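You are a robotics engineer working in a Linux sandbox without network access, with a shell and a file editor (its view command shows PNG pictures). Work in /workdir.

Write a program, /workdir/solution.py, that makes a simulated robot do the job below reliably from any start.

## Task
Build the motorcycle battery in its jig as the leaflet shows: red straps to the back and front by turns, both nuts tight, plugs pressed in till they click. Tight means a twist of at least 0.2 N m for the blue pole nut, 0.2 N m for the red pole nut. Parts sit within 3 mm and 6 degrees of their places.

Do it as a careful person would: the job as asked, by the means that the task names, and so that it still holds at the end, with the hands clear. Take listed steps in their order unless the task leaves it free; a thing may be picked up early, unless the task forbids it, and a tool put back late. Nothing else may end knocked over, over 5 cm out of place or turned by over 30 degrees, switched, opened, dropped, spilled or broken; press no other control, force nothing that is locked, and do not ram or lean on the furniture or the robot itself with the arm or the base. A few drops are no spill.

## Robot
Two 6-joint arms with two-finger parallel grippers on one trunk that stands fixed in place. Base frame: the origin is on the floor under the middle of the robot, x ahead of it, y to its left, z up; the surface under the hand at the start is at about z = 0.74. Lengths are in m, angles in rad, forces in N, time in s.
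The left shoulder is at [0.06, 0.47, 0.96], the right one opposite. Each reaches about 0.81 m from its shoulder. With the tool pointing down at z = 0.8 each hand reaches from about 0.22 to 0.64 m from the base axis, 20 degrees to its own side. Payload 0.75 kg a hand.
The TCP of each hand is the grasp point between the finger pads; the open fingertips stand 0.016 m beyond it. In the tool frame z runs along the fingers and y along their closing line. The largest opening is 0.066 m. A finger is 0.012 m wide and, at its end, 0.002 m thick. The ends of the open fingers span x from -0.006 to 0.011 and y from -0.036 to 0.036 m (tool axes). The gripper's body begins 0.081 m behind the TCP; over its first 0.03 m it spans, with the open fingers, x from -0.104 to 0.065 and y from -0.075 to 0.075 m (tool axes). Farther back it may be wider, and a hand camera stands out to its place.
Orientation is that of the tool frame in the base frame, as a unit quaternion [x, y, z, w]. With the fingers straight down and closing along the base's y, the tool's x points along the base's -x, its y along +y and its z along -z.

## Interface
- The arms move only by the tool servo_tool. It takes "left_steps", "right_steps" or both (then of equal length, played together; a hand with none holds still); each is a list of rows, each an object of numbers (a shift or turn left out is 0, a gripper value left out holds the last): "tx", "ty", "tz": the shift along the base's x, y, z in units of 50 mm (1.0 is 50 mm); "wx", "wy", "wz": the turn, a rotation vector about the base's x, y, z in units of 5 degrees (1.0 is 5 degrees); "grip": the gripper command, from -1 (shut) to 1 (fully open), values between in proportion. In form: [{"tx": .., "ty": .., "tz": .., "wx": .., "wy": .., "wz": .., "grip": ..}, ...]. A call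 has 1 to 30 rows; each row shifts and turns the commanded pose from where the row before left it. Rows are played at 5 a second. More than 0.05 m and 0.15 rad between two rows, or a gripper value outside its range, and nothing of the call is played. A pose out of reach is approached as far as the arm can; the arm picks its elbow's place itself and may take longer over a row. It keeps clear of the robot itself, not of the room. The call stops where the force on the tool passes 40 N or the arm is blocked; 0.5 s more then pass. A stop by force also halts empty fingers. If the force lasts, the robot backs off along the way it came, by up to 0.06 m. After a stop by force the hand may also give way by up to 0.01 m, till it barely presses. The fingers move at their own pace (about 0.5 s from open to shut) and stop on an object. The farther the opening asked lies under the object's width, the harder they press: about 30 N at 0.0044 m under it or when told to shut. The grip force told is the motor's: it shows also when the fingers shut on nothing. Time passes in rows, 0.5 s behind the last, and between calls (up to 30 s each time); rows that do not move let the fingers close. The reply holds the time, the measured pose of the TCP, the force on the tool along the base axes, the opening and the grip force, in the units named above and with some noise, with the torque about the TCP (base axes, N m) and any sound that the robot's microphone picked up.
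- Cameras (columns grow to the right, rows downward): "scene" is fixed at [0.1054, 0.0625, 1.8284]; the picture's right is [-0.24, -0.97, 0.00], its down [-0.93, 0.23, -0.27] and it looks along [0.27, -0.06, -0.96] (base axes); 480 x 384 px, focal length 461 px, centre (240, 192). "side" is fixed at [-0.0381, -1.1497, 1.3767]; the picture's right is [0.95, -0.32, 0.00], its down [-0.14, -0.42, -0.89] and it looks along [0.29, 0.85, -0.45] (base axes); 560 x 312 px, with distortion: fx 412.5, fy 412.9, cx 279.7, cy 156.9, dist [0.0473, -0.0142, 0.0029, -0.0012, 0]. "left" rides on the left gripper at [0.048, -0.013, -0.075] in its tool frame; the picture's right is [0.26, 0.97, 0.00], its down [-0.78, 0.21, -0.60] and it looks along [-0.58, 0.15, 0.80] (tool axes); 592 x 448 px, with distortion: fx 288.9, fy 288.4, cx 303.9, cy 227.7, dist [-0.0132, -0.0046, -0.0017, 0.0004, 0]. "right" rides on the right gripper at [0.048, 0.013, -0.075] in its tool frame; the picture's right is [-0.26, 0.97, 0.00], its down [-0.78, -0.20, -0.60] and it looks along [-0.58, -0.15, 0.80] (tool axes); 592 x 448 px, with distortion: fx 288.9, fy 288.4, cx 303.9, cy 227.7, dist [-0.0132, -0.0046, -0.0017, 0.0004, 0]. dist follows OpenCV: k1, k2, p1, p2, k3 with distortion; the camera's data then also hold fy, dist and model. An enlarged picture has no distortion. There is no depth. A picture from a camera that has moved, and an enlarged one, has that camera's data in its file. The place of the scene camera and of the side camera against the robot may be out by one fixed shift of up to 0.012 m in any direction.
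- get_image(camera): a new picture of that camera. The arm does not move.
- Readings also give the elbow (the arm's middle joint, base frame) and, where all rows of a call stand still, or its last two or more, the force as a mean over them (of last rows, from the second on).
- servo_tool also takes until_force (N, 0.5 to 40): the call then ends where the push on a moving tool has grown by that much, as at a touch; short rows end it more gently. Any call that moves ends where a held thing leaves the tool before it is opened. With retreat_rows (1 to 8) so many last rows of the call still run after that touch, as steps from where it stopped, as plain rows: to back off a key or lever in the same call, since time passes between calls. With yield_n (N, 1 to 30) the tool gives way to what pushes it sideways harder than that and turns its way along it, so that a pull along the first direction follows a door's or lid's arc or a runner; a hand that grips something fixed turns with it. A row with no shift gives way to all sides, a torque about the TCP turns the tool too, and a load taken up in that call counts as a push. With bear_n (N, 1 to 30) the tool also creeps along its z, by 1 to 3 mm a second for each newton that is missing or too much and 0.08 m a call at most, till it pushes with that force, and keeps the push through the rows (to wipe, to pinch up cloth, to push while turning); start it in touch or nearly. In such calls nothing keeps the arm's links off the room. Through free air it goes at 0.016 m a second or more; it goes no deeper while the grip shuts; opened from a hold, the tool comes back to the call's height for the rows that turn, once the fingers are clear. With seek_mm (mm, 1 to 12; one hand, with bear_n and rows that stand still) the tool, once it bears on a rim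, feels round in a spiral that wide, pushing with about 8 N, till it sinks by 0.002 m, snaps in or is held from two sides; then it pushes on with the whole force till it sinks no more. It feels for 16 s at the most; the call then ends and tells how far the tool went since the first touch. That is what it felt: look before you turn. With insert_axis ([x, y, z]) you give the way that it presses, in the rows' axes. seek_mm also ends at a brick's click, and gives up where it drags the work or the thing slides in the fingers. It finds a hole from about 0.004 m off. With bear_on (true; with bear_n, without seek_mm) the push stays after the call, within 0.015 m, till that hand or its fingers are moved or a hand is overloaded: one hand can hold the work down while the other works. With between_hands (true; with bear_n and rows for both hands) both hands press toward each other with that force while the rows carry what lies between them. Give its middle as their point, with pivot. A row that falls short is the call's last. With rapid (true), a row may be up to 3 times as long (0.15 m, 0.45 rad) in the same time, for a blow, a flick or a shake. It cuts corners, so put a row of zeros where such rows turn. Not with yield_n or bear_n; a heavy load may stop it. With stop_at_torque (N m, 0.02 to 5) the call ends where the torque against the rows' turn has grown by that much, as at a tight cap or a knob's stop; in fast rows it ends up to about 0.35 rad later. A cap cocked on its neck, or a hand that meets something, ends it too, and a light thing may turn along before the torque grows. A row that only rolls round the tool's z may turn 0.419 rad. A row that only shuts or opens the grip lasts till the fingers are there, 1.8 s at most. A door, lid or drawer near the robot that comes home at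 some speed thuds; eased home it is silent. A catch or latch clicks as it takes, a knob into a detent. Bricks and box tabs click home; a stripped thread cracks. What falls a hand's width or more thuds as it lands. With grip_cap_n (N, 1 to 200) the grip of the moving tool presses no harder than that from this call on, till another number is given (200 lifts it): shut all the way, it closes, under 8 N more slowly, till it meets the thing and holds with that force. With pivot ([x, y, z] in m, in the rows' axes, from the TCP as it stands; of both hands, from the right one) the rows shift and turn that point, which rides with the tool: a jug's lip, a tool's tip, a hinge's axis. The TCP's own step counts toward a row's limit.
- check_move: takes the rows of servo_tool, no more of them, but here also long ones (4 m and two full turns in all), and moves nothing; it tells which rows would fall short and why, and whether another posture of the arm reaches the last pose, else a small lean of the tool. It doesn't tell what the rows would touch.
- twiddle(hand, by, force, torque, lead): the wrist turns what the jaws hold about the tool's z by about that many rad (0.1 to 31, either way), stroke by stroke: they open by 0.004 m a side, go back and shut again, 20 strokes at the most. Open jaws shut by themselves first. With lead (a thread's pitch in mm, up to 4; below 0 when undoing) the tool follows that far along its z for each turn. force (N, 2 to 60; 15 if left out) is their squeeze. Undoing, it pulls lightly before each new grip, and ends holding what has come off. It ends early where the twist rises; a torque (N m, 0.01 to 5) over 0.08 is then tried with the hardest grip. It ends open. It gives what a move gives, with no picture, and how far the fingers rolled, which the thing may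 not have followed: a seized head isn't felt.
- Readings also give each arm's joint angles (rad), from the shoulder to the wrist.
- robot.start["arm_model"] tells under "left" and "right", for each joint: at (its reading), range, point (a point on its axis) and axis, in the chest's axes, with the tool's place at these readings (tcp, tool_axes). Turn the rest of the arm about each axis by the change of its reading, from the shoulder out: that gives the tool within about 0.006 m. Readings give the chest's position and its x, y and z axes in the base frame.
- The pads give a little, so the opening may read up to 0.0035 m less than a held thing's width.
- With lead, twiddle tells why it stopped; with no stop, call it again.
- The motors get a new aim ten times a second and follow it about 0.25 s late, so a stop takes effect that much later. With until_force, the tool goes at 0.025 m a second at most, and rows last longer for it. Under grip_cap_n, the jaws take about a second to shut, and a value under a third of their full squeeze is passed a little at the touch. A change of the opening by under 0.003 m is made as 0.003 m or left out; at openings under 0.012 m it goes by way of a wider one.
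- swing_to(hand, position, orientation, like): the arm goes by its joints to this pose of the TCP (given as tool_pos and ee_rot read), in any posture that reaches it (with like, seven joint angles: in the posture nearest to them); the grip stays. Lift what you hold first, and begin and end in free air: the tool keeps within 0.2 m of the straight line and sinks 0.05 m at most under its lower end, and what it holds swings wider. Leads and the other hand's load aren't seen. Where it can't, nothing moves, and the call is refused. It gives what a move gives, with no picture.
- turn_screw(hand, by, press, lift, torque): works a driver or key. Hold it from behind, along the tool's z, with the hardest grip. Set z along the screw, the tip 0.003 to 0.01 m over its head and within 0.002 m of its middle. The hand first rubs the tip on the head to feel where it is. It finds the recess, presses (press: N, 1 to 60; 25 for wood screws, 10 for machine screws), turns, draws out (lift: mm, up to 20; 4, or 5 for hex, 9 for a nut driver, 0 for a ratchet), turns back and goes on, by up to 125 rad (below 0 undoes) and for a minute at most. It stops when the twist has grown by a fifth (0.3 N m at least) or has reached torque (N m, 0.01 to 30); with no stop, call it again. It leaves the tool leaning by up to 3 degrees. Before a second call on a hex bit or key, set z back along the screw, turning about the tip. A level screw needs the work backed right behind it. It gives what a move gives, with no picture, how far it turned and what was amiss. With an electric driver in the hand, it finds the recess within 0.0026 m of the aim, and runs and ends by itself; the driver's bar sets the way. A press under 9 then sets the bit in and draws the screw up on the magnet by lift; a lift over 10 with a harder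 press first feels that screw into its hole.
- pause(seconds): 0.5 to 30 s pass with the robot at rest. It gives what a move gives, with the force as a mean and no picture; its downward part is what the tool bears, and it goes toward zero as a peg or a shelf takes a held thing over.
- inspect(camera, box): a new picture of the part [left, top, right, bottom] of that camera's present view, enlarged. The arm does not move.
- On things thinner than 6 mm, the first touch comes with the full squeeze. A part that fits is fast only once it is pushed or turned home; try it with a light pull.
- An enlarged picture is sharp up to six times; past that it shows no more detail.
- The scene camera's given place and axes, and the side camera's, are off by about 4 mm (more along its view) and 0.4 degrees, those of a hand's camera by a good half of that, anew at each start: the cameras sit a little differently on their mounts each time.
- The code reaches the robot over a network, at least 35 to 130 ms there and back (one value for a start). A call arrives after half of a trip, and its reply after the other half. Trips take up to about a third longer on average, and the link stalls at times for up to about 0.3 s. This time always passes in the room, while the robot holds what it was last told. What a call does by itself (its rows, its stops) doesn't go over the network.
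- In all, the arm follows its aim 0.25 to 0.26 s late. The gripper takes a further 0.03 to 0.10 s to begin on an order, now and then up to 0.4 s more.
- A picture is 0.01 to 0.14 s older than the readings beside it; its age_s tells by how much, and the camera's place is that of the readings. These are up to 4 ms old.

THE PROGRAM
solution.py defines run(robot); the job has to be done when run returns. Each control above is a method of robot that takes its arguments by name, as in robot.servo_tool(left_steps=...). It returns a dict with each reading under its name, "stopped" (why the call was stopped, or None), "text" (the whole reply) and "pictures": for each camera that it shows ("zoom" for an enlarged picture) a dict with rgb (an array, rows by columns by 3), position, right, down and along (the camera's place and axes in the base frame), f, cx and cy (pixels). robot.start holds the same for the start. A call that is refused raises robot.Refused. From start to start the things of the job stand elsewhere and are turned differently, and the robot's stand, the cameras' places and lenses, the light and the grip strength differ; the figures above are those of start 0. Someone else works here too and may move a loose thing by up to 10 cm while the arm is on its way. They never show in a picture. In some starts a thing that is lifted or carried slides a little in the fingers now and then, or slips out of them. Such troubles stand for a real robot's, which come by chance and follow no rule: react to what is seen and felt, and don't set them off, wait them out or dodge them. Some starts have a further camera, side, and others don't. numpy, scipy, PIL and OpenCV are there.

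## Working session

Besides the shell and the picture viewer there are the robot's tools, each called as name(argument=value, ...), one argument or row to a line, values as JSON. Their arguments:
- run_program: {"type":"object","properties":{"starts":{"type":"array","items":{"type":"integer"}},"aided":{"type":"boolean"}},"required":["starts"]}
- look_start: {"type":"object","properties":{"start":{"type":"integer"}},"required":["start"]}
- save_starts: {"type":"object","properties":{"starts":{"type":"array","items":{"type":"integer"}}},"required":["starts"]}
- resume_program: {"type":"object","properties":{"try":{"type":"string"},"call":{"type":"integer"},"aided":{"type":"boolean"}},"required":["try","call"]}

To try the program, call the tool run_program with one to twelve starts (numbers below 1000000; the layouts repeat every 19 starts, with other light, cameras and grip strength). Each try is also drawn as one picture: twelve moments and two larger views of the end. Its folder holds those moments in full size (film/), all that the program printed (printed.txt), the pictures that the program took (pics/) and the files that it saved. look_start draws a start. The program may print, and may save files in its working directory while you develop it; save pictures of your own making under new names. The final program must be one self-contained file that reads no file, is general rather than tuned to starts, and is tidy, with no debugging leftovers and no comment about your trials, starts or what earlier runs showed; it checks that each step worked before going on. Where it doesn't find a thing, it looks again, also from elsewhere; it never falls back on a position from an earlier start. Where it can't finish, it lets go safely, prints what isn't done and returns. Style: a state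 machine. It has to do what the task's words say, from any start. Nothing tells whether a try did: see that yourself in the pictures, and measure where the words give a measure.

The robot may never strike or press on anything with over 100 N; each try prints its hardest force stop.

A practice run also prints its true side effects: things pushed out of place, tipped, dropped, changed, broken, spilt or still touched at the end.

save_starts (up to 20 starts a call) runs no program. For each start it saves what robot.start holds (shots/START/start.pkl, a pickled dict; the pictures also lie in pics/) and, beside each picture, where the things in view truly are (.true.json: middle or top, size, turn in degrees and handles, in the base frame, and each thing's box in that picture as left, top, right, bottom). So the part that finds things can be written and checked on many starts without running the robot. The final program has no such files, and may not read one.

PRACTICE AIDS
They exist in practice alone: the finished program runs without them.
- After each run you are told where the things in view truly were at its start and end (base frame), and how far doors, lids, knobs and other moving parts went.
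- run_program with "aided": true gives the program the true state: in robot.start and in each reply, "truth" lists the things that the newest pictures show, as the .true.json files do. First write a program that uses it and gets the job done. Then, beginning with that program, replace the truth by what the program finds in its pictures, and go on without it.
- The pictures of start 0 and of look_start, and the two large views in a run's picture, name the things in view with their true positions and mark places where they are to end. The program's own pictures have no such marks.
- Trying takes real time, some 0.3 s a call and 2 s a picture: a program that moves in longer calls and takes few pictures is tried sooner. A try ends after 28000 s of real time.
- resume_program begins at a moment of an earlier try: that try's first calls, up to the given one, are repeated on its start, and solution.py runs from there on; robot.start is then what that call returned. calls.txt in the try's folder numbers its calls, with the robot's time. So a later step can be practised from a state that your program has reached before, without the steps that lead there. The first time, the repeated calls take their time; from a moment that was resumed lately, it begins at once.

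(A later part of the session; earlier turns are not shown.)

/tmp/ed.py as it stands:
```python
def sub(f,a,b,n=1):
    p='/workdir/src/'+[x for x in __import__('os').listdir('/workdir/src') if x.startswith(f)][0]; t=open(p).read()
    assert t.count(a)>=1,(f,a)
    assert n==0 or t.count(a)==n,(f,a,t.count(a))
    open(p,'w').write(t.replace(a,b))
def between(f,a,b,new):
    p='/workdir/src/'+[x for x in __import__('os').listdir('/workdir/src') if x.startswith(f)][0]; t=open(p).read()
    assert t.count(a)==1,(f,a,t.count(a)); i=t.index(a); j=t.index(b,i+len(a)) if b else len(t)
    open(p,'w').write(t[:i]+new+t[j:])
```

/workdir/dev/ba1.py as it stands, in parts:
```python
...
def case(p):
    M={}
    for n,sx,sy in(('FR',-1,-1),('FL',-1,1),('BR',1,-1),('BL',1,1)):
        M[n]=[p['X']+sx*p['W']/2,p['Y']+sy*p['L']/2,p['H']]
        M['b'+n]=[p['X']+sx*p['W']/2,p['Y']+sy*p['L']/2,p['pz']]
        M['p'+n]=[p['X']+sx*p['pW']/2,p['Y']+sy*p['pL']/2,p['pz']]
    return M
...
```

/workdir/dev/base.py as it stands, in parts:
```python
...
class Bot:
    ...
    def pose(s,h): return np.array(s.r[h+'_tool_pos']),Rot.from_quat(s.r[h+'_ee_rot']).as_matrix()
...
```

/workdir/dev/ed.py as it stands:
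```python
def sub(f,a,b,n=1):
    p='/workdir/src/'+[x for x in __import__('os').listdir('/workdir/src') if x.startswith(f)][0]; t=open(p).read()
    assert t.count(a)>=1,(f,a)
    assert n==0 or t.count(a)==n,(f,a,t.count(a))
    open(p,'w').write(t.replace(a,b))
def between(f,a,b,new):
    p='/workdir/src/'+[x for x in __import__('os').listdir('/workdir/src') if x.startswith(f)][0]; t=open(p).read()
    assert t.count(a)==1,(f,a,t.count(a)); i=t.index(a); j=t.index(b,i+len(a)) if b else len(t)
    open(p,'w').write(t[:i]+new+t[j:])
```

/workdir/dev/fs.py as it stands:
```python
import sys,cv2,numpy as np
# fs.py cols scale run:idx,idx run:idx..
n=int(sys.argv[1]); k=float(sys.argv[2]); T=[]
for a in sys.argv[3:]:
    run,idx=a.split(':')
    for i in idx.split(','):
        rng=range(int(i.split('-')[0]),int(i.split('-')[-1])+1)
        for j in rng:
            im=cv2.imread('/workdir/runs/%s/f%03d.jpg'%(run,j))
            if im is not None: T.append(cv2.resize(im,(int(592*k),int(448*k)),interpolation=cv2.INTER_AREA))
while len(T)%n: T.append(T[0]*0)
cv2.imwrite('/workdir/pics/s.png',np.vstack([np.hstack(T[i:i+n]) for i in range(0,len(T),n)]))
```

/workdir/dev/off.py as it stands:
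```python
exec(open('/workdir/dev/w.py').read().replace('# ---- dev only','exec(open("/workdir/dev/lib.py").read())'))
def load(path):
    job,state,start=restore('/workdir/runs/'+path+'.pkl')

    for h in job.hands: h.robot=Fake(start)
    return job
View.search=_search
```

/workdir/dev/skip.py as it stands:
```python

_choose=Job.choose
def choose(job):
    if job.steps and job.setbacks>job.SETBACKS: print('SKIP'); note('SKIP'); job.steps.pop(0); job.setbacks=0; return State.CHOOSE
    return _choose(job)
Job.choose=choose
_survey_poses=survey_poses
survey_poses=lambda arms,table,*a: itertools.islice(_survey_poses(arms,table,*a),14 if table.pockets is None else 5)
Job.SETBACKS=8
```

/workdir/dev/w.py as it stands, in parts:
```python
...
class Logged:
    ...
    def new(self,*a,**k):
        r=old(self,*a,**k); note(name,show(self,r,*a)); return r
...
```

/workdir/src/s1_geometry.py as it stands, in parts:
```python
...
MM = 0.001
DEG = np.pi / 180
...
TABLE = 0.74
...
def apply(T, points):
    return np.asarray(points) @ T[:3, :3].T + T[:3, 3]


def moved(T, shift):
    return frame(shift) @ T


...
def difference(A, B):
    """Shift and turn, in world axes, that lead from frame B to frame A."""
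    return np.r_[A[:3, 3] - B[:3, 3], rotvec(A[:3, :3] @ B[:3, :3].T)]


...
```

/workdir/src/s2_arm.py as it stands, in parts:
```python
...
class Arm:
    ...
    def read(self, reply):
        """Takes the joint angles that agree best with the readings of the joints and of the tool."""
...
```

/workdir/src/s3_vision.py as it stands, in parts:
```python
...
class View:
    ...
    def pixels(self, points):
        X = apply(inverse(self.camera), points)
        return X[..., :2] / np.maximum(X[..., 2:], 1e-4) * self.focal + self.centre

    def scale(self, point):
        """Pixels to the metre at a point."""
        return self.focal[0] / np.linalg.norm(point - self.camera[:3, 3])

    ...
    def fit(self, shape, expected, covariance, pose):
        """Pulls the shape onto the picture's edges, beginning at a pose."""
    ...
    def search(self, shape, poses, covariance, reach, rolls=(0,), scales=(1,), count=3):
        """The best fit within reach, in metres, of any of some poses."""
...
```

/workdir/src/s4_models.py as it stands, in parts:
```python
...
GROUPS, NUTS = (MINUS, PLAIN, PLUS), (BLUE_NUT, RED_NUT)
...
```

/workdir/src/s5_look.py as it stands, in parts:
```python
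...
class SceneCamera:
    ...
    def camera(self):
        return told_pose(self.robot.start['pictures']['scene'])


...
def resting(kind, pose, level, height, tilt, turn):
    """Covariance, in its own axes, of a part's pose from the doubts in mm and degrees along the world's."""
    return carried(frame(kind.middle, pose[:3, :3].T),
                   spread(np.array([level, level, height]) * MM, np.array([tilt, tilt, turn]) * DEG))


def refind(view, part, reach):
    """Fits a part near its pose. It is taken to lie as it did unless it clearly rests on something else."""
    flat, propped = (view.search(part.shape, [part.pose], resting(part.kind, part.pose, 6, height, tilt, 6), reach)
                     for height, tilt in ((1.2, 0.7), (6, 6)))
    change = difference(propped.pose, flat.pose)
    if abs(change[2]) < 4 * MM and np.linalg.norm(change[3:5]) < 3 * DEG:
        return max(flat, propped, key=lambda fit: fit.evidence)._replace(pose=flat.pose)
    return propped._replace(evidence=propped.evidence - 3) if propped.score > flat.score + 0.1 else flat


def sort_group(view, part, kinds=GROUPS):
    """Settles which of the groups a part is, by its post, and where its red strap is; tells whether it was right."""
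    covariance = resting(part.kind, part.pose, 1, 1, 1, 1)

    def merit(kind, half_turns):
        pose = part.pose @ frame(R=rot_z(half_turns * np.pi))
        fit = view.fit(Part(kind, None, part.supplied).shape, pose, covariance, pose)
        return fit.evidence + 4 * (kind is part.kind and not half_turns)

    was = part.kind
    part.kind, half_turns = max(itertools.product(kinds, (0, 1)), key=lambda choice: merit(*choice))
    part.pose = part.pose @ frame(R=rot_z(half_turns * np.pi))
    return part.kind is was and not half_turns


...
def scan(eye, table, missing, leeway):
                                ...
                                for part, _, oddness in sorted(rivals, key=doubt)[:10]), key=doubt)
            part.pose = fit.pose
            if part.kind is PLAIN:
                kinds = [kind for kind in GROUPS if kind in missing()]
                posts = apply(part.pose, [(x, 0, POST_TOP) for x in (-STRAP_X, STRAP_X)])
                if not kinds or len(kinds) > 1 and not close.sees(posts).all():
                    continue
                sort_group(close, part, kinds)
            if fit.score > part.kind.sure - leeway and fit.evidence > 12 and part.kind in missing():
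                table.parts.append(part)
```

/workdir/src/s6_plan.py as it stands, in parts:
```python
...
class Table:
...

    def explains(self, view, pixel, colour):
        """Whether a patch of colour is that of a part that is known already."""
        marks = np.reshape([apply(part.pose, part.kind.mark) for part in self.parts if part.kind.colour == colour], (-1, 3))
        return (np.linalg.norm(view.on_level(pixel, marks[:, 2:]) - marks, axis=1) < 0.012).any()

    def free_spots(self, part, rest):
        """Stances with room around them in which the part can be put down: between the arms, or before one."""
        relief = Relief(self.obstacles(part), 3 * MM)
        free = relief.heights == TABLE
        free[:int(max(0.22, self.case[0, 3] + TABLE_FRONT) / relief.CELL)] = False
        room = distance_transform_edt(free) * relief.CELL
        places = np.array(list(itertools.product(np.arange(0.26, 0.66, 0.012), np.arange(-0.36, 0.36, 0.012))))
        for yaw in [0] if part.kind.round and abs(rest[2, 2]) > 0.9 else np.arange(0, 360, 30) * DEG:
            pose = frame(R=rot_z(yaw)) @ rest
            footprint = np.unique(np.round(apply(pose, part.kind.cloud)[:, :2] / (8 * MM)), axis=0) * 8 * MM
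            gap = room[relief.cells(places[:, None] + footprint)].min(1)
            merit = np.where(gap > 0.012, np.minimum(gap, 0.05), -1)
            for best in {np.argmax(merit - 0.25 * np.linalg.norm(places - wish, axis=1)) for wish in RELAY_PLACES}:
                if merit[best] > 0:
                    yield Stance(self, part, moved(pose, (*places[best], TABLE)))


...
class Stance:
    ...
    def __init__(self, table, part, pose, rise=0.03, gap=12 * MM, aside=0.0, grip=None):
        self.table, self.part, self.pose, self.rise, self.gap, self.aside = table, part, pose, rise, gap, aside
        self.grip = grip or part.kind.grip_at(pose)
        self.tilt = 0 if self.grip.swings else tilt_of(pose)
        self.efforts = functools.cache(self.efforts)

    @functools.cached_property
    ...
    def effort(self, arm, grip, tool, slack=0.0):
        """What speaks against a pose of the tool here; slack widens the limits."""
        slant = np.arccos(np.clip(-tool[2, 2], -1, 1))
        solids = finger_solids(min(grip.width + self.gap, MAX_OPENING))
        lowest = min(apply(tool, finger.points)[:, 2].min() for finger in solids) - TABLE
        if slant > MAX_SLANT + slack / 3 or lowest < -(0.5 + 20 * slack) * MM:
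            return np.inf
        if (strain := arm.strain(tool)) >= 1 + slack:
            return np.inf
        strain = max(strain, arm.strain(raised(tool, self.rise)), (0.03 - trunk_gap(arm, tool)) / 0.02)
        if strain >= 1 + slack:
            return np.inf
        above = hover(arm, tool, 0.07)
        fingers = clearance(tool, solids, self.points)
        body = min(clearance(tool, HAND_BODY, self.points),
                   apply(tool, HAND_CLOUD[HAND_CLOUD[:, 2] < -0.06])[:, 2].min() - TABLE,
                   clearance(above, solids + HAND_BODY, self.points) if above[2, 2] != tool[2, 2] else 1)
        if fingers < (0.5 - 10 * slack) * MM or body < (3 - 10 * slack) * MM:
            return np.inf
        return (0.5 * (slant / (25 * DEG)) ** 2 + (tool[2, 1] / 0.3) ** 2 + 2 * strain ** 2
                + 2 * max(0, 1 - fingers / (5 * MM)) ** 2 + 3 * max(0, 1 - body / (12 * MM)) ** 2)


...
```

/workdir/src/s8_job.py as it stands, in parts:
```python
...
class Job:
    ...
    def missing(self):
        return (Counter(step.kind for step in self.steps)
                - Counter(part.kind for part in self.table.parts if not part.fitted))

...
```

```bash
cd /workdir; cat > /tmp/e.py <<'E'
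exec(open('/workdir/dev/ed.py').read())
between('s5','def refind(','def sort_group','''def refind(view, part, reach):
    """Fits a part near its pose. It is taken to lie as it did unless it clearly rests on something else."""
    flat, propped = (view.search(part.shape, [part.pose], resting(part.kind, part.pose, 6, height, tilt, 6), reach)
                     for height, tilt in ((1.2, 0.7), (6, 6)))
    ray = view.camera[:3, 3] - apply(propped.pose, part.kind.middle)
    sunk = max(TABLE - apply(propped.pose, part.kind.cloud)[:, 2].min(), 0)
    propped = propped._replace(pose=moved(propped.pose, ray / ray[2] * sunk))
    change = difference(propped.pose, flat.pose)
    if abs(change[2]) < 4 * MM and np.linalg.norm(change[3:5]) < 3 * DEG:
        return max(flat, propped, key=lambda fit: fit.evidence)._replace(pose=flat.pose)
    return propped._replace(evidence=propped.evidence - 3) if propped.score > flat.score + 0.1 else flat


''')
sub('s6','''        self.efforts = functools.cache(self.efforts)
''','''        self.floor = min(TABLE, apply(pose, part.kind.cloud)[:, 2].min())
        self.efforts = functools.cache(self.efforts)
''')
sub('s6',"for finger in solids) - TABLE","for finger in solids) - self.floor")
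between('s6','    def explains(','    def free_spots','''    def explains(self, view, pixel, colour):
        """Whether a patch of colour is that of a part that is known already."""
        marks = [apply(part.pose, part.kind.mark) for part in self.parts if part.kind.colour == colour]
        return any(np.linalg.norm(view.pixels(mark) - pixel) < 0.012 * view.scale(mark) for mark in marks)

    def has_room_for(self, new):
        """Whether a part that seems new is not just a known one, seen again."""
        return all(np.linalg.norm(apply(part.pose, part.kind.middle) - apply(new.pose, new.kind.middle)) > 0.014
                   for part in self.parts if part.kind.colour == new.kind.colour and part.kind.round == new.kind.round)

''')
sub('s5',"fit.evidence > 12 and part.kind in missing():","fit.evidence > 12 and part.kind in missing() and table.has_room_for(part):")
t=open('/workdir/dev/skip.py').read()
t=t[:t.index('_survey_poses')]+"Job.SETBACKS=8\n"; open('/workdir/dev/skip.py','w').write(t)
E
python3 /tmp/e.py; cat >> dev/off.py <<'E'
def cks(run,a=0,b=9999): return [run+'/'+os.path.basename(f)[:-4] for f in sorted(glob.glob(f'/workdir/runs/{run}/ck*.pkl')) if a<=int(f[-8:-4])<=b]
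E
cat > /tmp/a.py <<'E'
exec(open('/workdir/dev/off.py').read())
print(cks('032_start34'))
for c in cks('032_start34',100,400):
    job=load(c); print(c[-4:],[(p.kind.name[:4],np.round((apply(p.pose,p.kind.middle)-job.table.case[:3,3])*1000).tolist(),np.round(p.pose[:3,2],2).tolist()) for p in job.table.parts if p.kind in GROUPS and not p.supplied and not p.fitted])
E
python3 /tmp/a.py;  n(){ grep '^#' runs/$1/log.txt | awk -v a=$2 -v b=$3 '$2=="=="{on=($3>=a && $3<=b)} on' | sed 's/  */ /g; s/^# //; s/[0-9]*s cpu.*//' | cut -c1-130; }; n 032_start34 151 180 | grep -v == | head -12; grep lost runs/032_start{34,27}/log.txt | head -4
```

```text
['032_start34/ck0005', '032_start34/ck0057', '032_start34/ck0144', '032_start34/ck0156', '032_start34/ck0161', '032_start34/ck0163', '032_start34/ck0167', '032_start34/ck0170', '032_start34/ck0179', '032_start34/ck0191', '032_start34/ck0201', '032_start34/ck0212', '032_start34/ck0226', '032_start34/ck0238', '032_start34/ck0243', '032_start34/ck0246', '032_start34/ck0256', '032_start34/ck0271', '032_start34/ck0276']
0144 []
0156 [('minu', [-20.0, 261.0, 76.0], [-0.0, 0.0, 1.0])]
0161 []
0163 []
0167 []
0170 []
0179 [('minu', [-103.0, 66.0, 9.0], [0.24, -0.97, 0.0])]
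0191 [('plat', [-19.0, 187.0, 57.0], [-0.01, -0.0, 1.0]), ('minu', [-103.0, 66.0, 9.0], [0.24, -0.97, 0.0])]
0201 [('minu', [-103.0, 66.0, 9.0], [0.24, -0.97, 0.0])]
0212 [('plat', [-20.0, 296.0, 60.0], [0.01, 0.0, 1.0]), ('minu', [-103.0, 66.0, 9.0], [0.24, -0.97, 0.0])]
0226 [('minu', [-103.0, 66.0, 9.0], [0.24, -0.97, 0.0])]
0238 [('plat', [-19.0, 226.0, 58.0], [-0.01, 0.02, 1.0]), ('minu', [-103.0, 66.0, 9.0], [0.24, -0.97, 0.0])]
0243 [('minu', [-103.0, 66.0, 9.0], [0.24, -0.97, 0.0])]
0246 [('minu', [-103.0, 66.0, 9.0], [0.24, -0.97, 0.0])]
0256 [('minu', [-103.0, 66.0, 9.0], [0.24, -0.97, 0.0]), ('plat', [-20.0, 370.0, 59.0], [0.01, -0.0, 1.0])]
0271 [('minu', [-103.0, 66.0, 9.0], [0.24, -0.97, 0.0])]
0276 [('minu', [-103.0, 66.0, 9.0], [0.24, -0.97, 0.0])]
DROP minus end group [-0.041 0.138 0.128]
raised Lost()
SETBACK the part slipped from the fingers
lost f109 [-0.096 0.066 0.009] tilt 90
110 scan plate group 0.62 31 [-2.2 1.7 -0.2 -0. -0.1 0.8] true [0.39, 0.13, 0.8] tilt 0 off [ -94. -101. -51.]
111 scan plate group 0.62 31 [-2.2 1.1 -3.1 -1.3 -1.2 0.7] true [0.39, 0.13, 0.8] tilt 0 off [ -94. -102. -53.]
missing {}
SETBACK no way to move the part
112 scan plate group 0.53 41 [-1. -2.1 -2.8 1.3 -0.7 0.1] true [0.39, 0.13, 0.8] tilt 0 off [ -92. -107. -55.]
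missing {}
SETBACK no way to move the part
113 scan plate group 0.52 37 [-2. 3. 0.1 -0.1 0. 0.6] true [0.39, 0.13, 0.8] tilt 0 off [ -93. -103. -51.]
runs/032_start34/log.txt:# lost f109 [-0.096  0.066  0.009] tilt 90
runs/032_start34/log.txt:# lost f130 [-0.034  0.13   0.024] tilt 90
runs/032_start27/log.txt:# lost f95 [-0.009  0.103  0.014] tilt 90
runs/032_start27/log.txt:# lost f159 [-0.096 -0.025  0.004] tilt 0
```

```bash
cd /workdir; n(){ grep '^#' runs/$1/log.txt | awk -v a=$2 -v b=$3 '$2=="=="{on=($3>=a && $3<=b)} on' | sed 's/  */ /g; s/^# //; s/[0-9]*s cpu.*//' | cut -c1-130; }; n 032_start34 238 300 | grep -v '==\|reach_d\|register\|inspect\|tap\|push_h'; python3 dev/fs.py 3 0.66 032_start34:109,130,131 032_start27:95,122 032_start29:$(grep -B3 MISS /dev/null; grep 'lost f' runs/032_start29/log.txt | sed -n 3p | sed 's/.*lost f//; s/ .*//')
```

```text
DROP plate group [-0.056 0.131 0.125]
raised Lost()
SETBACK the part slipped from the fingers
lost f130 [-0.034 0.13 0.024] tilt 90
131 scan plate group 0.81 29 [-0.1 0.7 -0.1 -0. -0.2 0. ] true [0.39, 0.31, 0.8] tilt 0 off [-6. 1. 0.]
132 scan plate group 0.83 30 [ 0.7 0.3 -0.5 -0.5 -0.6 -0.5] true [0.39, 0.31, 0.8] tilt 0 off [-6. 1. -0.]
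missing {}
move left lean 25 cost 1.6 True tilt 0 [0.384 0.3109 0.746 ] [ 0.4037 -0.0236 0.7507]
133 pick plate group 0.70 25 [-0.2 1.1 -0.5 0.3 0.5 0.8] true [0.39, 0.31, 0.8] tilt 0 off [-6. 2. -1.]
134 pick plate group 0.74 28 [-0.6 1.6 -0.5 0.6 0.8 1. ] true [0.39, 0.31, 0.8] tilt 0 off [-6. 2. -1.]
137 check plate group 0.62 17 [-0.7 -0.2 2.2 -0.2 0.3 -0.1] true [0.41, -0.026, 0.806] tilt 0 off [-7. 2. 1.]
move left lean 35 cost 2.8 True tilt 0 [0.3816 0.3189 0.7466] [ 0.4037 -0.0696 0.7507]
138 pick plate group 0.02 -23 [-3.5 -7.1 -0.2 0.1 -0.1 2.1] true [0.37, 0.072, 0.764] tilt 90 off [ 8. 240. 36.]
139 pick plate group 0.02 -23 [-1.5 -1.1 -0. 1.9 -2.8 0.5] true [0.37, 0.072, 0.764] tilt 90 off [ 8. 244. 36.]
SETBACK the part is not where it was
140 scan red nut 0.51 23 [ 0.6 -0.4 0.1 1.3 -0.4 -0.7] true [0.297, -0.289, 0.747] tilt 0 off [372. 265. 128.]
141 scan red nut 0.52 24 [-0.1 0.3 0.6 1.4 -0.3 -0.8] true [0.297, -0.289, 0.747] tilt 0 off [371. 266. 128.]
142 scan plate group 0.51 5 [ 0.3 -0.5 -0. 0. -0. 0.3] true [0.41, -0.026, 0.806] tilt 0 off [ 9. 24. -33.]
```

View /workdir/pics/s.png

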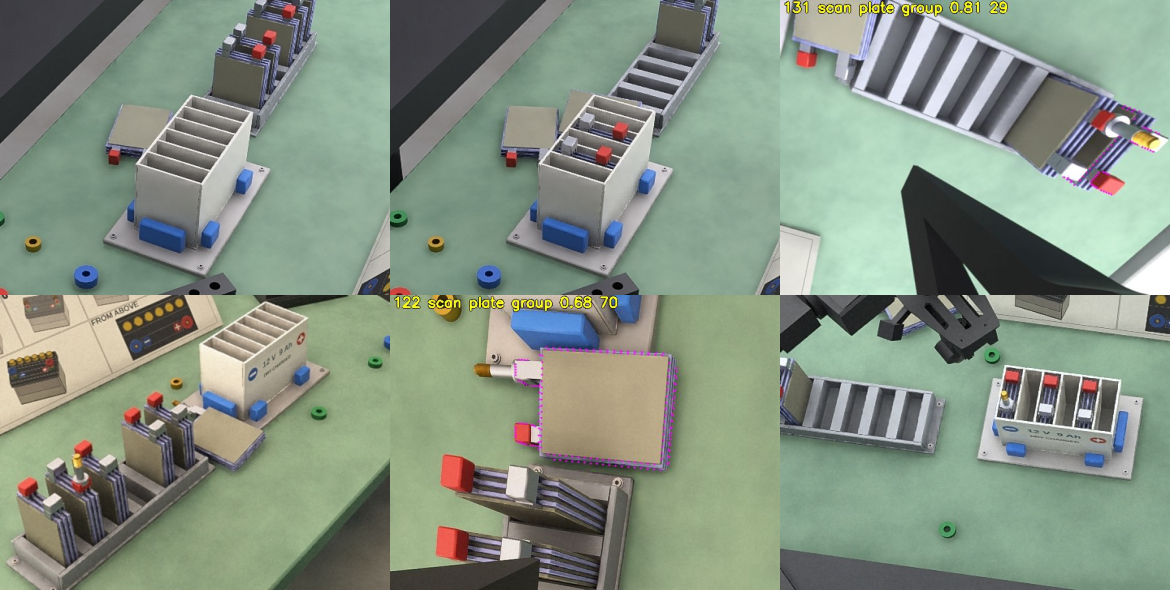

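```bash
cd /workdir && wc -l src/*.py && ls dev runs && cat src/s6_plan.py
```

```text
   164 src/s1_geometry.py
   243 src/s2_arm.py
   264 src/s3_vision.py
   254 src/s4_models.py
   234 src/s5_look.py
   350 src/s6_plan.py
   286 src/s7_skills.py
   331 src/s8_job.py
  2126 total
dev:
b1.py
b2.py
ba1.py
base.py
body.npy
build.sh
cal1.pkl
cal1.py
cal2.pkl
cal2.py
cal3.py
cov.py
dry.py
dry2.py
dry3.py
e1.py
e2.py
e3.py
e4.py
e5.py
e6.py
e7.py
ed.py
fing.py
fr.py
fs.py
hem.py
lib.py
m1.py
m2.py
m3.py
m4.py
off.py
p1.py
refine.py
show.py
show.sh
skip.py
sum.py
t.py
tum.py
vis0.py
w.py
wrap.py
x1.py
x10.py
x11.py
x2.py
x3.py
x30.py
x31.py
x32.py
x33.py
x4.py
x5.py
x6.py
x7.py
x8.py
x9.py

runs:
002_start8
003_start16
004_start0
005_start0
006_start0
006_start11
006_start15
006_start6
007_start6
008_start0
008_start6
009_start0
009_start11
009_start6
010_start6
011_start6
012_start0
012_start15
012_start6
012_start8
013_start15
014_start0
014_start3
015_start0
015_start1
015_start16
016_start16
016_start2
017_start1
017_start2
017_start5
018_start1
019_start1
020_start1
021_start1
022_start1
023_start1
024_start1
025_start1
026_start1
027_start0
027_start1
027_start8
028_start1
028_start14
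028_start16
028_start3
028_start4
028_start7
028_start8
028_start9
029_start16
029_start19
029_start2
029_start20
029_start8
030_start0
030_start1
030_start3
030_start9
031_start14
031_start16
031_start17
031_start3
031_start4
031_start8
032_start21
032_start22
032_start23
032_start25
032_start27
032_start29
032_start34
032_start36


# ---------------------------------------------------------------- the table, and ways to move things

TRAVEL = TABLE + 0.18           # height at which the lowest point of hand and load passes over all else
LOW = TABLE + 0.03              # and at which a load is carried where nothing is in its way
TABLE_FRONT = -0.19             # how far the table can be used in front of the case's middle
RELAY_PLACES = [(0.32, -0.12), (0.32, -0.03), (0.32, 0.03), (0.32, 0.12), (0.52, -0.2), (0.5, 0.28)]
HAND_BODY = [Solid([oblong((-x, x), (-y, y), z) for x, y in ((0.021, 0.076), (0.033, 0.01)) for z in (-0.112, -0.0795)]),
             box((0.02, -0.025, -0.12), (0.067, 0.025, -0.071)),
             box((-0.105, -0.026, -0.14), (-0.02, 0.026, -0.086)),
             column(0, 0, 0.045, -0.25, -0.11)]
HAND_CLOUD = np.concatenate([solid.cloud(0.012) for solid in finger_solids(0.04) + HAND_BODY])
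LEANS = sorted(np.arange(-135, 136, 5) * DEG, key=abs)
MAX_SLANT = 56 * DEG

# gap: how much wider than the part the fingers open; reach and grasp: the tool's pose in the part's axes as
# it takes the part and as it then holds it; target: where the part is to go; last: whether that is its seat.
Move = namedtuple('Move', 'cost arm part grip gap lean reach grasp target last', defaults=[None] * 9)
NO_MOVE = Move(np.inf)


class Part:
    def __init__(self, kind, pose, supplied=False):
        self.kind, self.pose, self.supplied = kind, pose, supplied
        self.fitted = self.on_thread = False
        self.failures = []          # arms and leans with which moving it went wrong

    @property
    def shape(self):
        return self.kind.supplied if self.supplied else self.kind.shape


class Relief:
    """The height of what stands on the table, widened by a margin."""

    CELL, CORNER, SIZE = 3 * MM, np.array([0.0, -0.75]), np.array([300, 500])

    def __init__(self, points, margin):
        heights = np.full(self.SIZE, TABLE)
        np.maximum.at(heights, self.cells(points), points[:, 2])
        size = 2 * round(margin / self.CELL) + 1
        self.heights = cv2.dilate(heights, cv2.getStructuringElement(cv2.MORPH_ELLIPSE, (size, size)))

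    def cells(self, points):
        return tuple(np.moveaxis(np.clip((points[..., :2] - self.CORNER) / self.CELL, 0, self.SIZE - 1).astype(int), -1, 0))

    def headroom(self, points):
        return points[:, 2] - self.heights[self.cells(points)]

    def level(self, view, pixel):
        """The height of the surface on which a small thing that shows at a pixel would lie."""
        ray = view.on_level(pixel, np.arange(TABLE + 0.15, TABLE, -2 * MM)[:, None])
        return self.heights[self.cells(ray[np.argmax(self.headroom(ray) < 6 * MM)])]


class Table:
    """What is known to stand on the table."""

    def __init__(self, case, leaflet):
        self.case, self.leaflet = case, leaflet
        self.parts = []
        walls = CASE.cloud()
        walls = np.r_[walls[walls[:, 2] < RIM - MM], CASE.rows[:, :3]]
        self.fixed = np.r_[apply(case, walls), apply(leaflet, LEAFLET.solids[0][0].cloud(6 * MM))]
        self.pockets = None
        self.holders = Shape()

    def place_holders(self):
        """The rack and the tray are grids of pockets, which are told from the parts that stand in them."""
        self.pockets = []
        for holder in (RACK, TRAY):
            feet = [apply(inverse(self.case), part.pose[:3, 3]) for part in self.parts
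                    if part.supplied and part.kind.holder is holder]
            for a, b in itertools.product(feet, feet):
                foot = apply(self.case, (a[0], b[1], holder.height))
                if np.linalg.norm(a - b) < 0.06 and not self.has_pocket(holder, foot):
                    self.pockets.append((holder, foot))
                    self.fixed = np.r_[self.fixed, apply(frame(foot, self.case[:3, :3]), holder.solid.cloud())]
                    self.holders.solids.append((holder.screen if holder is TRAY else holder.solid, inverse(frame(foot, self.case[:3, :3]))))

    def has_pocket(self, holder, point, aside=0.0):
        """Whether a pocket lies about so far aside of a point; at first any point may have one."""
        return self.pockets is None or any(holder is other and np.linalg.norm((point - foot)[:2]) < aside + 0.012
                                           for other, foot in self.pockets)

    def obstacles(self, but=None):
        return np.concatenate([self.fixed] + [apply(part.pose, part.kind.cloud)
                                              for part in self.parts if part is not but])

    def neighbours(self, part):
        """The small loose parts close to one."""
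        return [other for other in self.parts if other is not part and other.kind.round and not (other.fitted or other.supplied)
                and np.linalg.norm((other.pose - part.pose)[:3, 3]) < 0.05]

    def blockers(self, but=()):
        """The shapes that may hide others, but for some parts or shapes."""
        things = [(part.kind.shape, part.pose) for part in self.parts if part not in but]
        return [(shape, pose, 0.3 * MM) for shape, pose in things + [(CASE, self.case), (LEAFLET, self.leaflet), (self.holders, np.eye(4))]
                if shape not in but]

    def explains(self, view, pixel, colour):
        """Whether a patch of colour is that of a part that is known already."""
        marks = [apply(part.pose, part.kind.mark) for part in self.parts if part.kind.colour == colour]
        return any(np.linalg.norm(view.pixels(mark) - pixel) < 0.012 * view.scale(mark) for mark in marks)

    def has_room_for(self, new):
        """Whether a part that seems new is not just a known one, seen again."""
        return all(np.linalg.norm(apply(part.pose, part.kind.middle) - apply(new.pose, new.kind.middle)) > 0.014
                   for part in self.parts if part.kind.colour == new.kind.colour and part.kind.round == new.kind.round)

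    def free_spots(self, part, rest):
        """Stances with room around them in which the part can be put down: between the arms, or before one."""
        relief = Relief(self.obstacles(part), 3 * MM)
        free = relief.heights == TABLE
        free[:int(max(0.22, self.case[0, 3] + TABLE_FRONT) / relief.CELL)] = False
        room = distance_transform_edt(free) * relief.CELL
        places = np.array(list(itertools.product(np.arange(0.26, 0.66, 0.012), np.arange(-0.36, 0.36, 0.012))))
        for yaw in [0] if part.kind.round and abs(rest[2, 2]) > 0.9 else np.arange(0, 360, 30) * DEG:
            pose = frame(R=rot_z(yaw)) @ rest
            footprint = np.unique(np.round(apply(pose, part.kind.cloud)[:, :2] / (8 * MM)), axis=0) * 8 * MM
            gap = room[relief.cells(places[:, None] + footprint)].min(1)
            merit = np.where(gap > 0.012, np.minimum(gap, 0.05), -1)
            for best in {np.argmax(merit - 0.25 * np.linalg.norm(places - wish, axis=1)) for wish in RELAY_PLACES}:
                if merit[best] > 0:
                    yield Stance(self, part, moved(pose, (*places[best], TABLE)))


def clearance(tool, solids, points):
    """The least distance of the hand from some points."""
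    local, least = apply(inverse(tool), points), 0.012
    for solid in solids:
        near = local[((local > solid.points.min(0) - least) & (local < solid.points.max(0) + least)).all(1)]
        least = min(least, solid.distance(near).min(initial=least))
    return least


def trunk_gap(arm, tool):
    """How far the hand, where the robot reckons it to be, stays from the robot's own trunk."""
    if tool[0, 3] > 0.38:
        return 0.1
    x, y, z = apply(arm.chain(arm.joints_for(tool))[0], HAND_CLOUD).T
    return min(np.maximum(x - 0.18, z - 0.83).min(), np.max([x - 0.15, 0.36 - abs(y), z - 0.95], axis=0).min())


def hover(arm, tool, height, point=FINGERTIP):
    """The pose raised, and tipped toward the shoulder about a point of the tool if it is too far."""
    tool = raised(tool, height)
    pivot = apply(tool, point)
    tip = turned_about(pivot, rot(unit(np.cross(UP, arm.shoulder - pivot)) * DEG))
    for _ in range(35):
        if arm.stretch(tool) < 0.598:
            break
        tool = tip @ tool
    return tool


class Stance:
    """A pose of a part, from which it has to go straight up by so much, and how it can be held there.

    gap: how much wider than the part the fingers are around it; aside: how far it is off their middle.
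    """

    def __init__(self, table, part, pose, rise=0.03, gap=12 * MM, aside=0.0, grip=None):
        self.table, self.part, self.pose, self.rise, self.gap, self.aside = table, part, pose, rise, gap, aside
        self.grip = grip or part.kind.grip_at(pose)
        self.tilt = 0 if self.grip.swings else tilt_of(pose)
        self.floor = min(TABLE, apply(pose, part.kind.cloud)[:, 2].min())
        self.efforts = functools.cache(self.efforts)

    def points(self):
        points = self.table.obstacles(self.part)
        return points[np.linalg.norm(points - self.pose[:3, 3] - 0.1 * UP, axis=1) < 0.27]

    def swing(self, grip, turn):
        """The angle by which the part is off upright about the line between the fingers, if it swings back by itself."""
        return np.arctan2(self.pose[2, :3] @ rot_z(turn)[:, 0], self.pose[2, 2]) if grip.swings else 0

    def reach(self, grip, turn, slide, lean):
        """The tool's pose for a hold."""
        return self.pose @ grip.grasp(turn, slide, lean - self.swing(grip, turn)) @ frame((0, self.aside, 0))

    def efforts(self, arm, grip, lean):
        """What speaks against each of a grip's holds."""
        if abs(abs(lean) - self.tilt) > MAX_SLANT or np.linalg.norm(self.pose[:3, 3] - arm.shoulder) > 0.95:
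            return np.full(len(grip.holds), np.inf)
        return np.array([np.inf if grip.swings and abs(lean - self.swing(grip, turn)) > 92 * DEG else
                         self.effort(arm, grip, self.reach(grip, turn, slide, lean)) + abs(slide) / 0.04
                         for turn, slide in grip.holds])

    def effort(self, arm, grip, tool, slack=0.0):
        """What speaks against a pose of the tool here; slack widens the limits."""
        slant = np.arccos(np.clip(-tool[2, 2], -1, 1))
        solids = finger_solids(min(grip.width + self.gap, MAX_OPENING))
        lowest = min(apply(tool, finger.points)[:, 2].min() for finger in solids) - self.floor
        if slant > MAX_SLANT + slack / 3 or lowest < -(0.5 + 20 * slack) * MM:
            return np.inf
        if (strain := arm.strain(tool)) >= 1 + slack:
            return np.inf
        strain = max(strain, arm.strain(raised(tool, self.rise)), (0.03 - trunk_gap(arm, tool)) / 0.02)
        if strain >= 1 + slack:
            return np.inf
        above = hover(arm, tool, 0.07)
        fingers = clearance(tool, solids, self.points)
        body = min(clearance(tool, HAND_BODY, self.points),
                   apply(tool, HAND_CLOUD[HAND_CLOUD[:, 2] < -0.06])[:, 2].min() - TABLE,
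                   clearance(above, solids + HAND_BODY, self.points) if above[2, 2] != tool[2, 2] else 1)
        if fingers < (0.5 - 10 * slack) * MM or body < (3 - 10 * slack) * MM:
            return np.inf
        return (0.5 * (slant / (25 * DEG)) ** 2 + (tool[2, 1] / 0.3) ** 2 + 2 * strain ** 2
                + 2 * max(0, 1 - fingers / (5 * MM)) ** 2 + 3 * max(0, 1 - body / (12 * MM)) ** 2)


def skim(arm, relief, goal, corners):
    """The poses in which the held part follows some corners as low as it can; the hand turns on the longest leg."""
    foot, load = arm.foot(), arm.load()
    stops = np.array([apply(arm.tool(), foot), *corners, apply(goal, foot)])
    lengths = np.linalg.norm(np.diff(stops[:, :2], axis=0), axis=1)
    q0, q1, tools = arm.q, arm.joints_for(goal), [arm.tool()]
    for leg, length in enumerate(lengths):
        turning = leg == lengths.argmax()
        count = int(max(length / 0.025, turning * np.abs(q1 - q0).max() / 0.14)) + 1
        for t in np.arange(1, count + 1) / count:
            tool = arm.tool(q0 + t * (q1 - q0)) if turning else tools[-1]
            tools.append(moved(tool, (1 - t) * stops[leg] + t * stops[leg + 1] - apply(tool, foot)))
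    feet = np.array([apply(tool, foot)[2] for tool in tools])
    heights = np.maximum(LOW, feet + [0.014 - relief.headroom(apply(tool, load)).min() for tool in tools])
    heights = maximum_filter1d(heights, 3)
    heights[[0, -1]] = np.maximum(heights, feet)[[0, -1]]
    heights[-2] = heights[-2:].max()
    return [hover(arm, tool, height, foot) for tool, height in zip(tools, heights - feet)]


def low_route(arm, table, goal):
    """The way for a held part on which it would fall least far, and not behind the case; None if there is none."""
    relief, foot = Relief(table.obstacles(arm.part), 0.021), arm.foot()
    start, end = (apply(inverse(table.case) @ tool, foot) for tool in (arm.tool(), goal))
    front = -CASE_X - 0.035 - arm.part.kind.cloud[:, 0].max()
    gate, corner = (front, end[1], end[2]), (front, np.sign(start[1]) * (CASE_Y + 0.07), end[2])
    limit = max(0.9, arm.strain(arm.tool()), arm.strain(goal)) + 0.1

    def risk(tools):
        feet = np.array([apply(inverse(table.case) @ tool, foot) for tool in [arm.tool(), *tools, goal]])
        behind = (feet[:, 0] > 0.02) & (np.abs(feet[:, 1]) < CASE_Y + 0.06)
        return np.linalg.norm(np.diff(feet, axis=0), axis=1) @ (feet[:, 2] * (1 + 2 * behind))[1:]

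    routes = [skim(arm, relief, goal, [apply(table.case, point) for point in corners])
              for corners in ([], [gate], [corner, gate])]
    return next((tools for tools in sorted(routes, key=risk)
                 if all(arm.strain(tool) < limit and trunk_gap(arm, tool) > 0.008 for tool in tools)), None)


def best_move(arms, start, end, limit=np.inf):
    """The easiest way for one arm to take a part from one stance to another, if it costs less than the limit."""
    part, grip, best = start.part, start.grip, NO_MOVE._replace(cost=limit)
    if grip.swings and end.tilt:
        return NO_MOVE
    for lean, arm in itertools.product((np.pi / 2, -np.pi / 2) if grip.by_ends else LEANS, arms):
        slants = np.abs(abs(lean) - np.array([start.tilt, end.tilt]))
        if slants.max() > MAX_SLANT or 0.5 * (slants ** 2).sum() / (25 * DEG) ** 2 > best.cost:
            continue
        warned = sum(3 for failed in part.failures if failed[0] is arm and abs(failed[1] - lean) < 8 * DEG)
        picks = start.efforts(arm, grip, lean) + (0.3 if lean < 0 else 0) + warned
        if picks.min() >= best.cost:
            continue
        places = end.efforts(arm, grip, lean)
        i, j = (picks.argmin(), places.argmin()) if part.kind.round else [(picks + places).argmin()] * 2
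        if picks[i] + places[j] < best.cost:
            reach, grasp = inverse(part.pose) @ start.reach(grip, *grip.holds[i], lean), grip.grasp(*grip.holds[i], lean)
            target = end.pose @ frame(R=rot_z(grip.holds[j, 0] - grip.holds[i, 0]))
            best = Move(picks[i] + places[j], arm, part, grip, start.gap, lean, reach, grasp, target, False)
    return best if best.arm else NO_MOVE


def awkward(table, part):
    """Costs and stances in which the fingers, as they shut, have to push or turn a small part into their grip."""
    kind = part.kind
    for grip, side, yaw in itertools.product((kind.grip, kind.end_grip), (0, -1, 1), (0, -1, 1)):
        gap = MAX_OPENING - grip.width if side else 12 * MM
        pose = turned_about(apply(part.pose, kind.middle), rot_z(25 * DEG * yaw)) @ part.pose
        yield (2 * abs(side) + 3 * abs(yaw) * np.sin(tilt_of(pose)),
               Stance(table, part, pose, gap=gap, aside=side * (gap / 2 - 6 * MM), grip=grip))


def relay(arms, starts, spots, goal, best):
    """The first move of a way over spots on the table, if one is easier than the best move so far."""
    detour = 8.0 if goal.part.kind.holder else 4.0
    reached = [(cost, start, None) for cost, start in starts]
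    while reached:
        cost, stance, first = reached.pop(min(range(len(reached)), key=lambda k: reached[k][0]))
        if cost >= best.cost:
            break
        if first and stance not in spots:
            continue
        spots = [spot for spot in spots if spot is not stance]
        move = best_move(arms, stance, goal, best.cost - cost)
        if move.arm:
            best = (first or move._replace(last=True))._replace(cost=cost + move.cost)
        for spot in spots if cost + detour < best.cost and cost < 4 * detour else ():
            move = best_move(arms, stance, spot, best.cost - cost - detour)
            if move.arm:
                reached.append((cost + detour + move.cost, spot, first or move))
    return best


def make_room(table, arms):
    """A move that takes a small part away from the place that both arms reach best."""
    def distance(thing):
        return np.linalg.norm(thing.pose[:2, 3] - (table.case[0, 3] + TABLE_FRONT + 0.08, 0))

    for part in sorted(table.parts, key=distance):
        if part.kind.round and not (part.fitted or part.supplied) and distance(part) < 0.11:
            start = Stance(table, part, part.pose)
            moves = [best_move(arms, start, spot) for spot in table.free_spots(part, np.eye(4)) if distance(spot) > 0.13]
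            if any(move.arm for move in moves):
                return min(moves, key=lambda move: move.cost)
    return NO_MOVE


def plan(table, arms, parts, goal):
    """The first move on the easiest way to bring one of some like parts to a goal, by way of the table if need be."""
    kind, best = parts[0].kind, NO_MOVE
    starts = [Stance(table, part, part.pose)
              for part in sorted(parts, key=lambda part: np.linalg.norm((part.pose - goal.pose)[:2, 3]))]
    for start in starts:
        move = best_move(arms, start, goal, best.cost - 0.5)
        best = move._replace(last=True) if move.arm else best
    for start, plain in [(start, True) for start in starts] + [(start, False) for start in starts if kind.round]:
        rests = [rest for rest in kind.rests if tilt_of(rest) < min(start.tilt + 0.7, 2)
                 and (kind.round or max(rest[2, 2], rest[2, :3] @ start.pose[2, :3]) > 0.7)]
        spots = [spot for rest in rests for spot in table.free_spots(start.part, rest)] if best.cost > 4 else []
        best = relay(arms, [(0, start)] if plain else awkward(table, start.part), spots, goal, best)
        if best.arm:
            return best
    return NO_MOVE if kind.round else make_room(table, arms)


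def best_stroke(table, arms, nut):
    """The arm, its lean and the highest and lowest turn between which it can best screw a nut on."""
    stance, turns = Stance(table, nut, nut.pose, 0.015, 9 * MM), nut.kind.grip.holds[:, 0]
    best = 0, None
    for lean, arm in itertools.product(np.arange(0, 51, 5) * DEG, arms):
        easy = np.tile(stance.efforts(arm, stance.grip, lean) < 1.7 + 0.5 * (lean / (25 * DEG)) ** 2, 2)
        for first in range(len(turns)):
            count = np.argmin(np.r_[easy[first:first + len(turns) - 3], False]) - 1
            merit = count / (1 + (lean / (30 * DEG)) ** 2)
            if merit > best[0]:
                best = merit, (arm, lean, turns[first] + count * turns[1], turns[first])
    return best[1]
```

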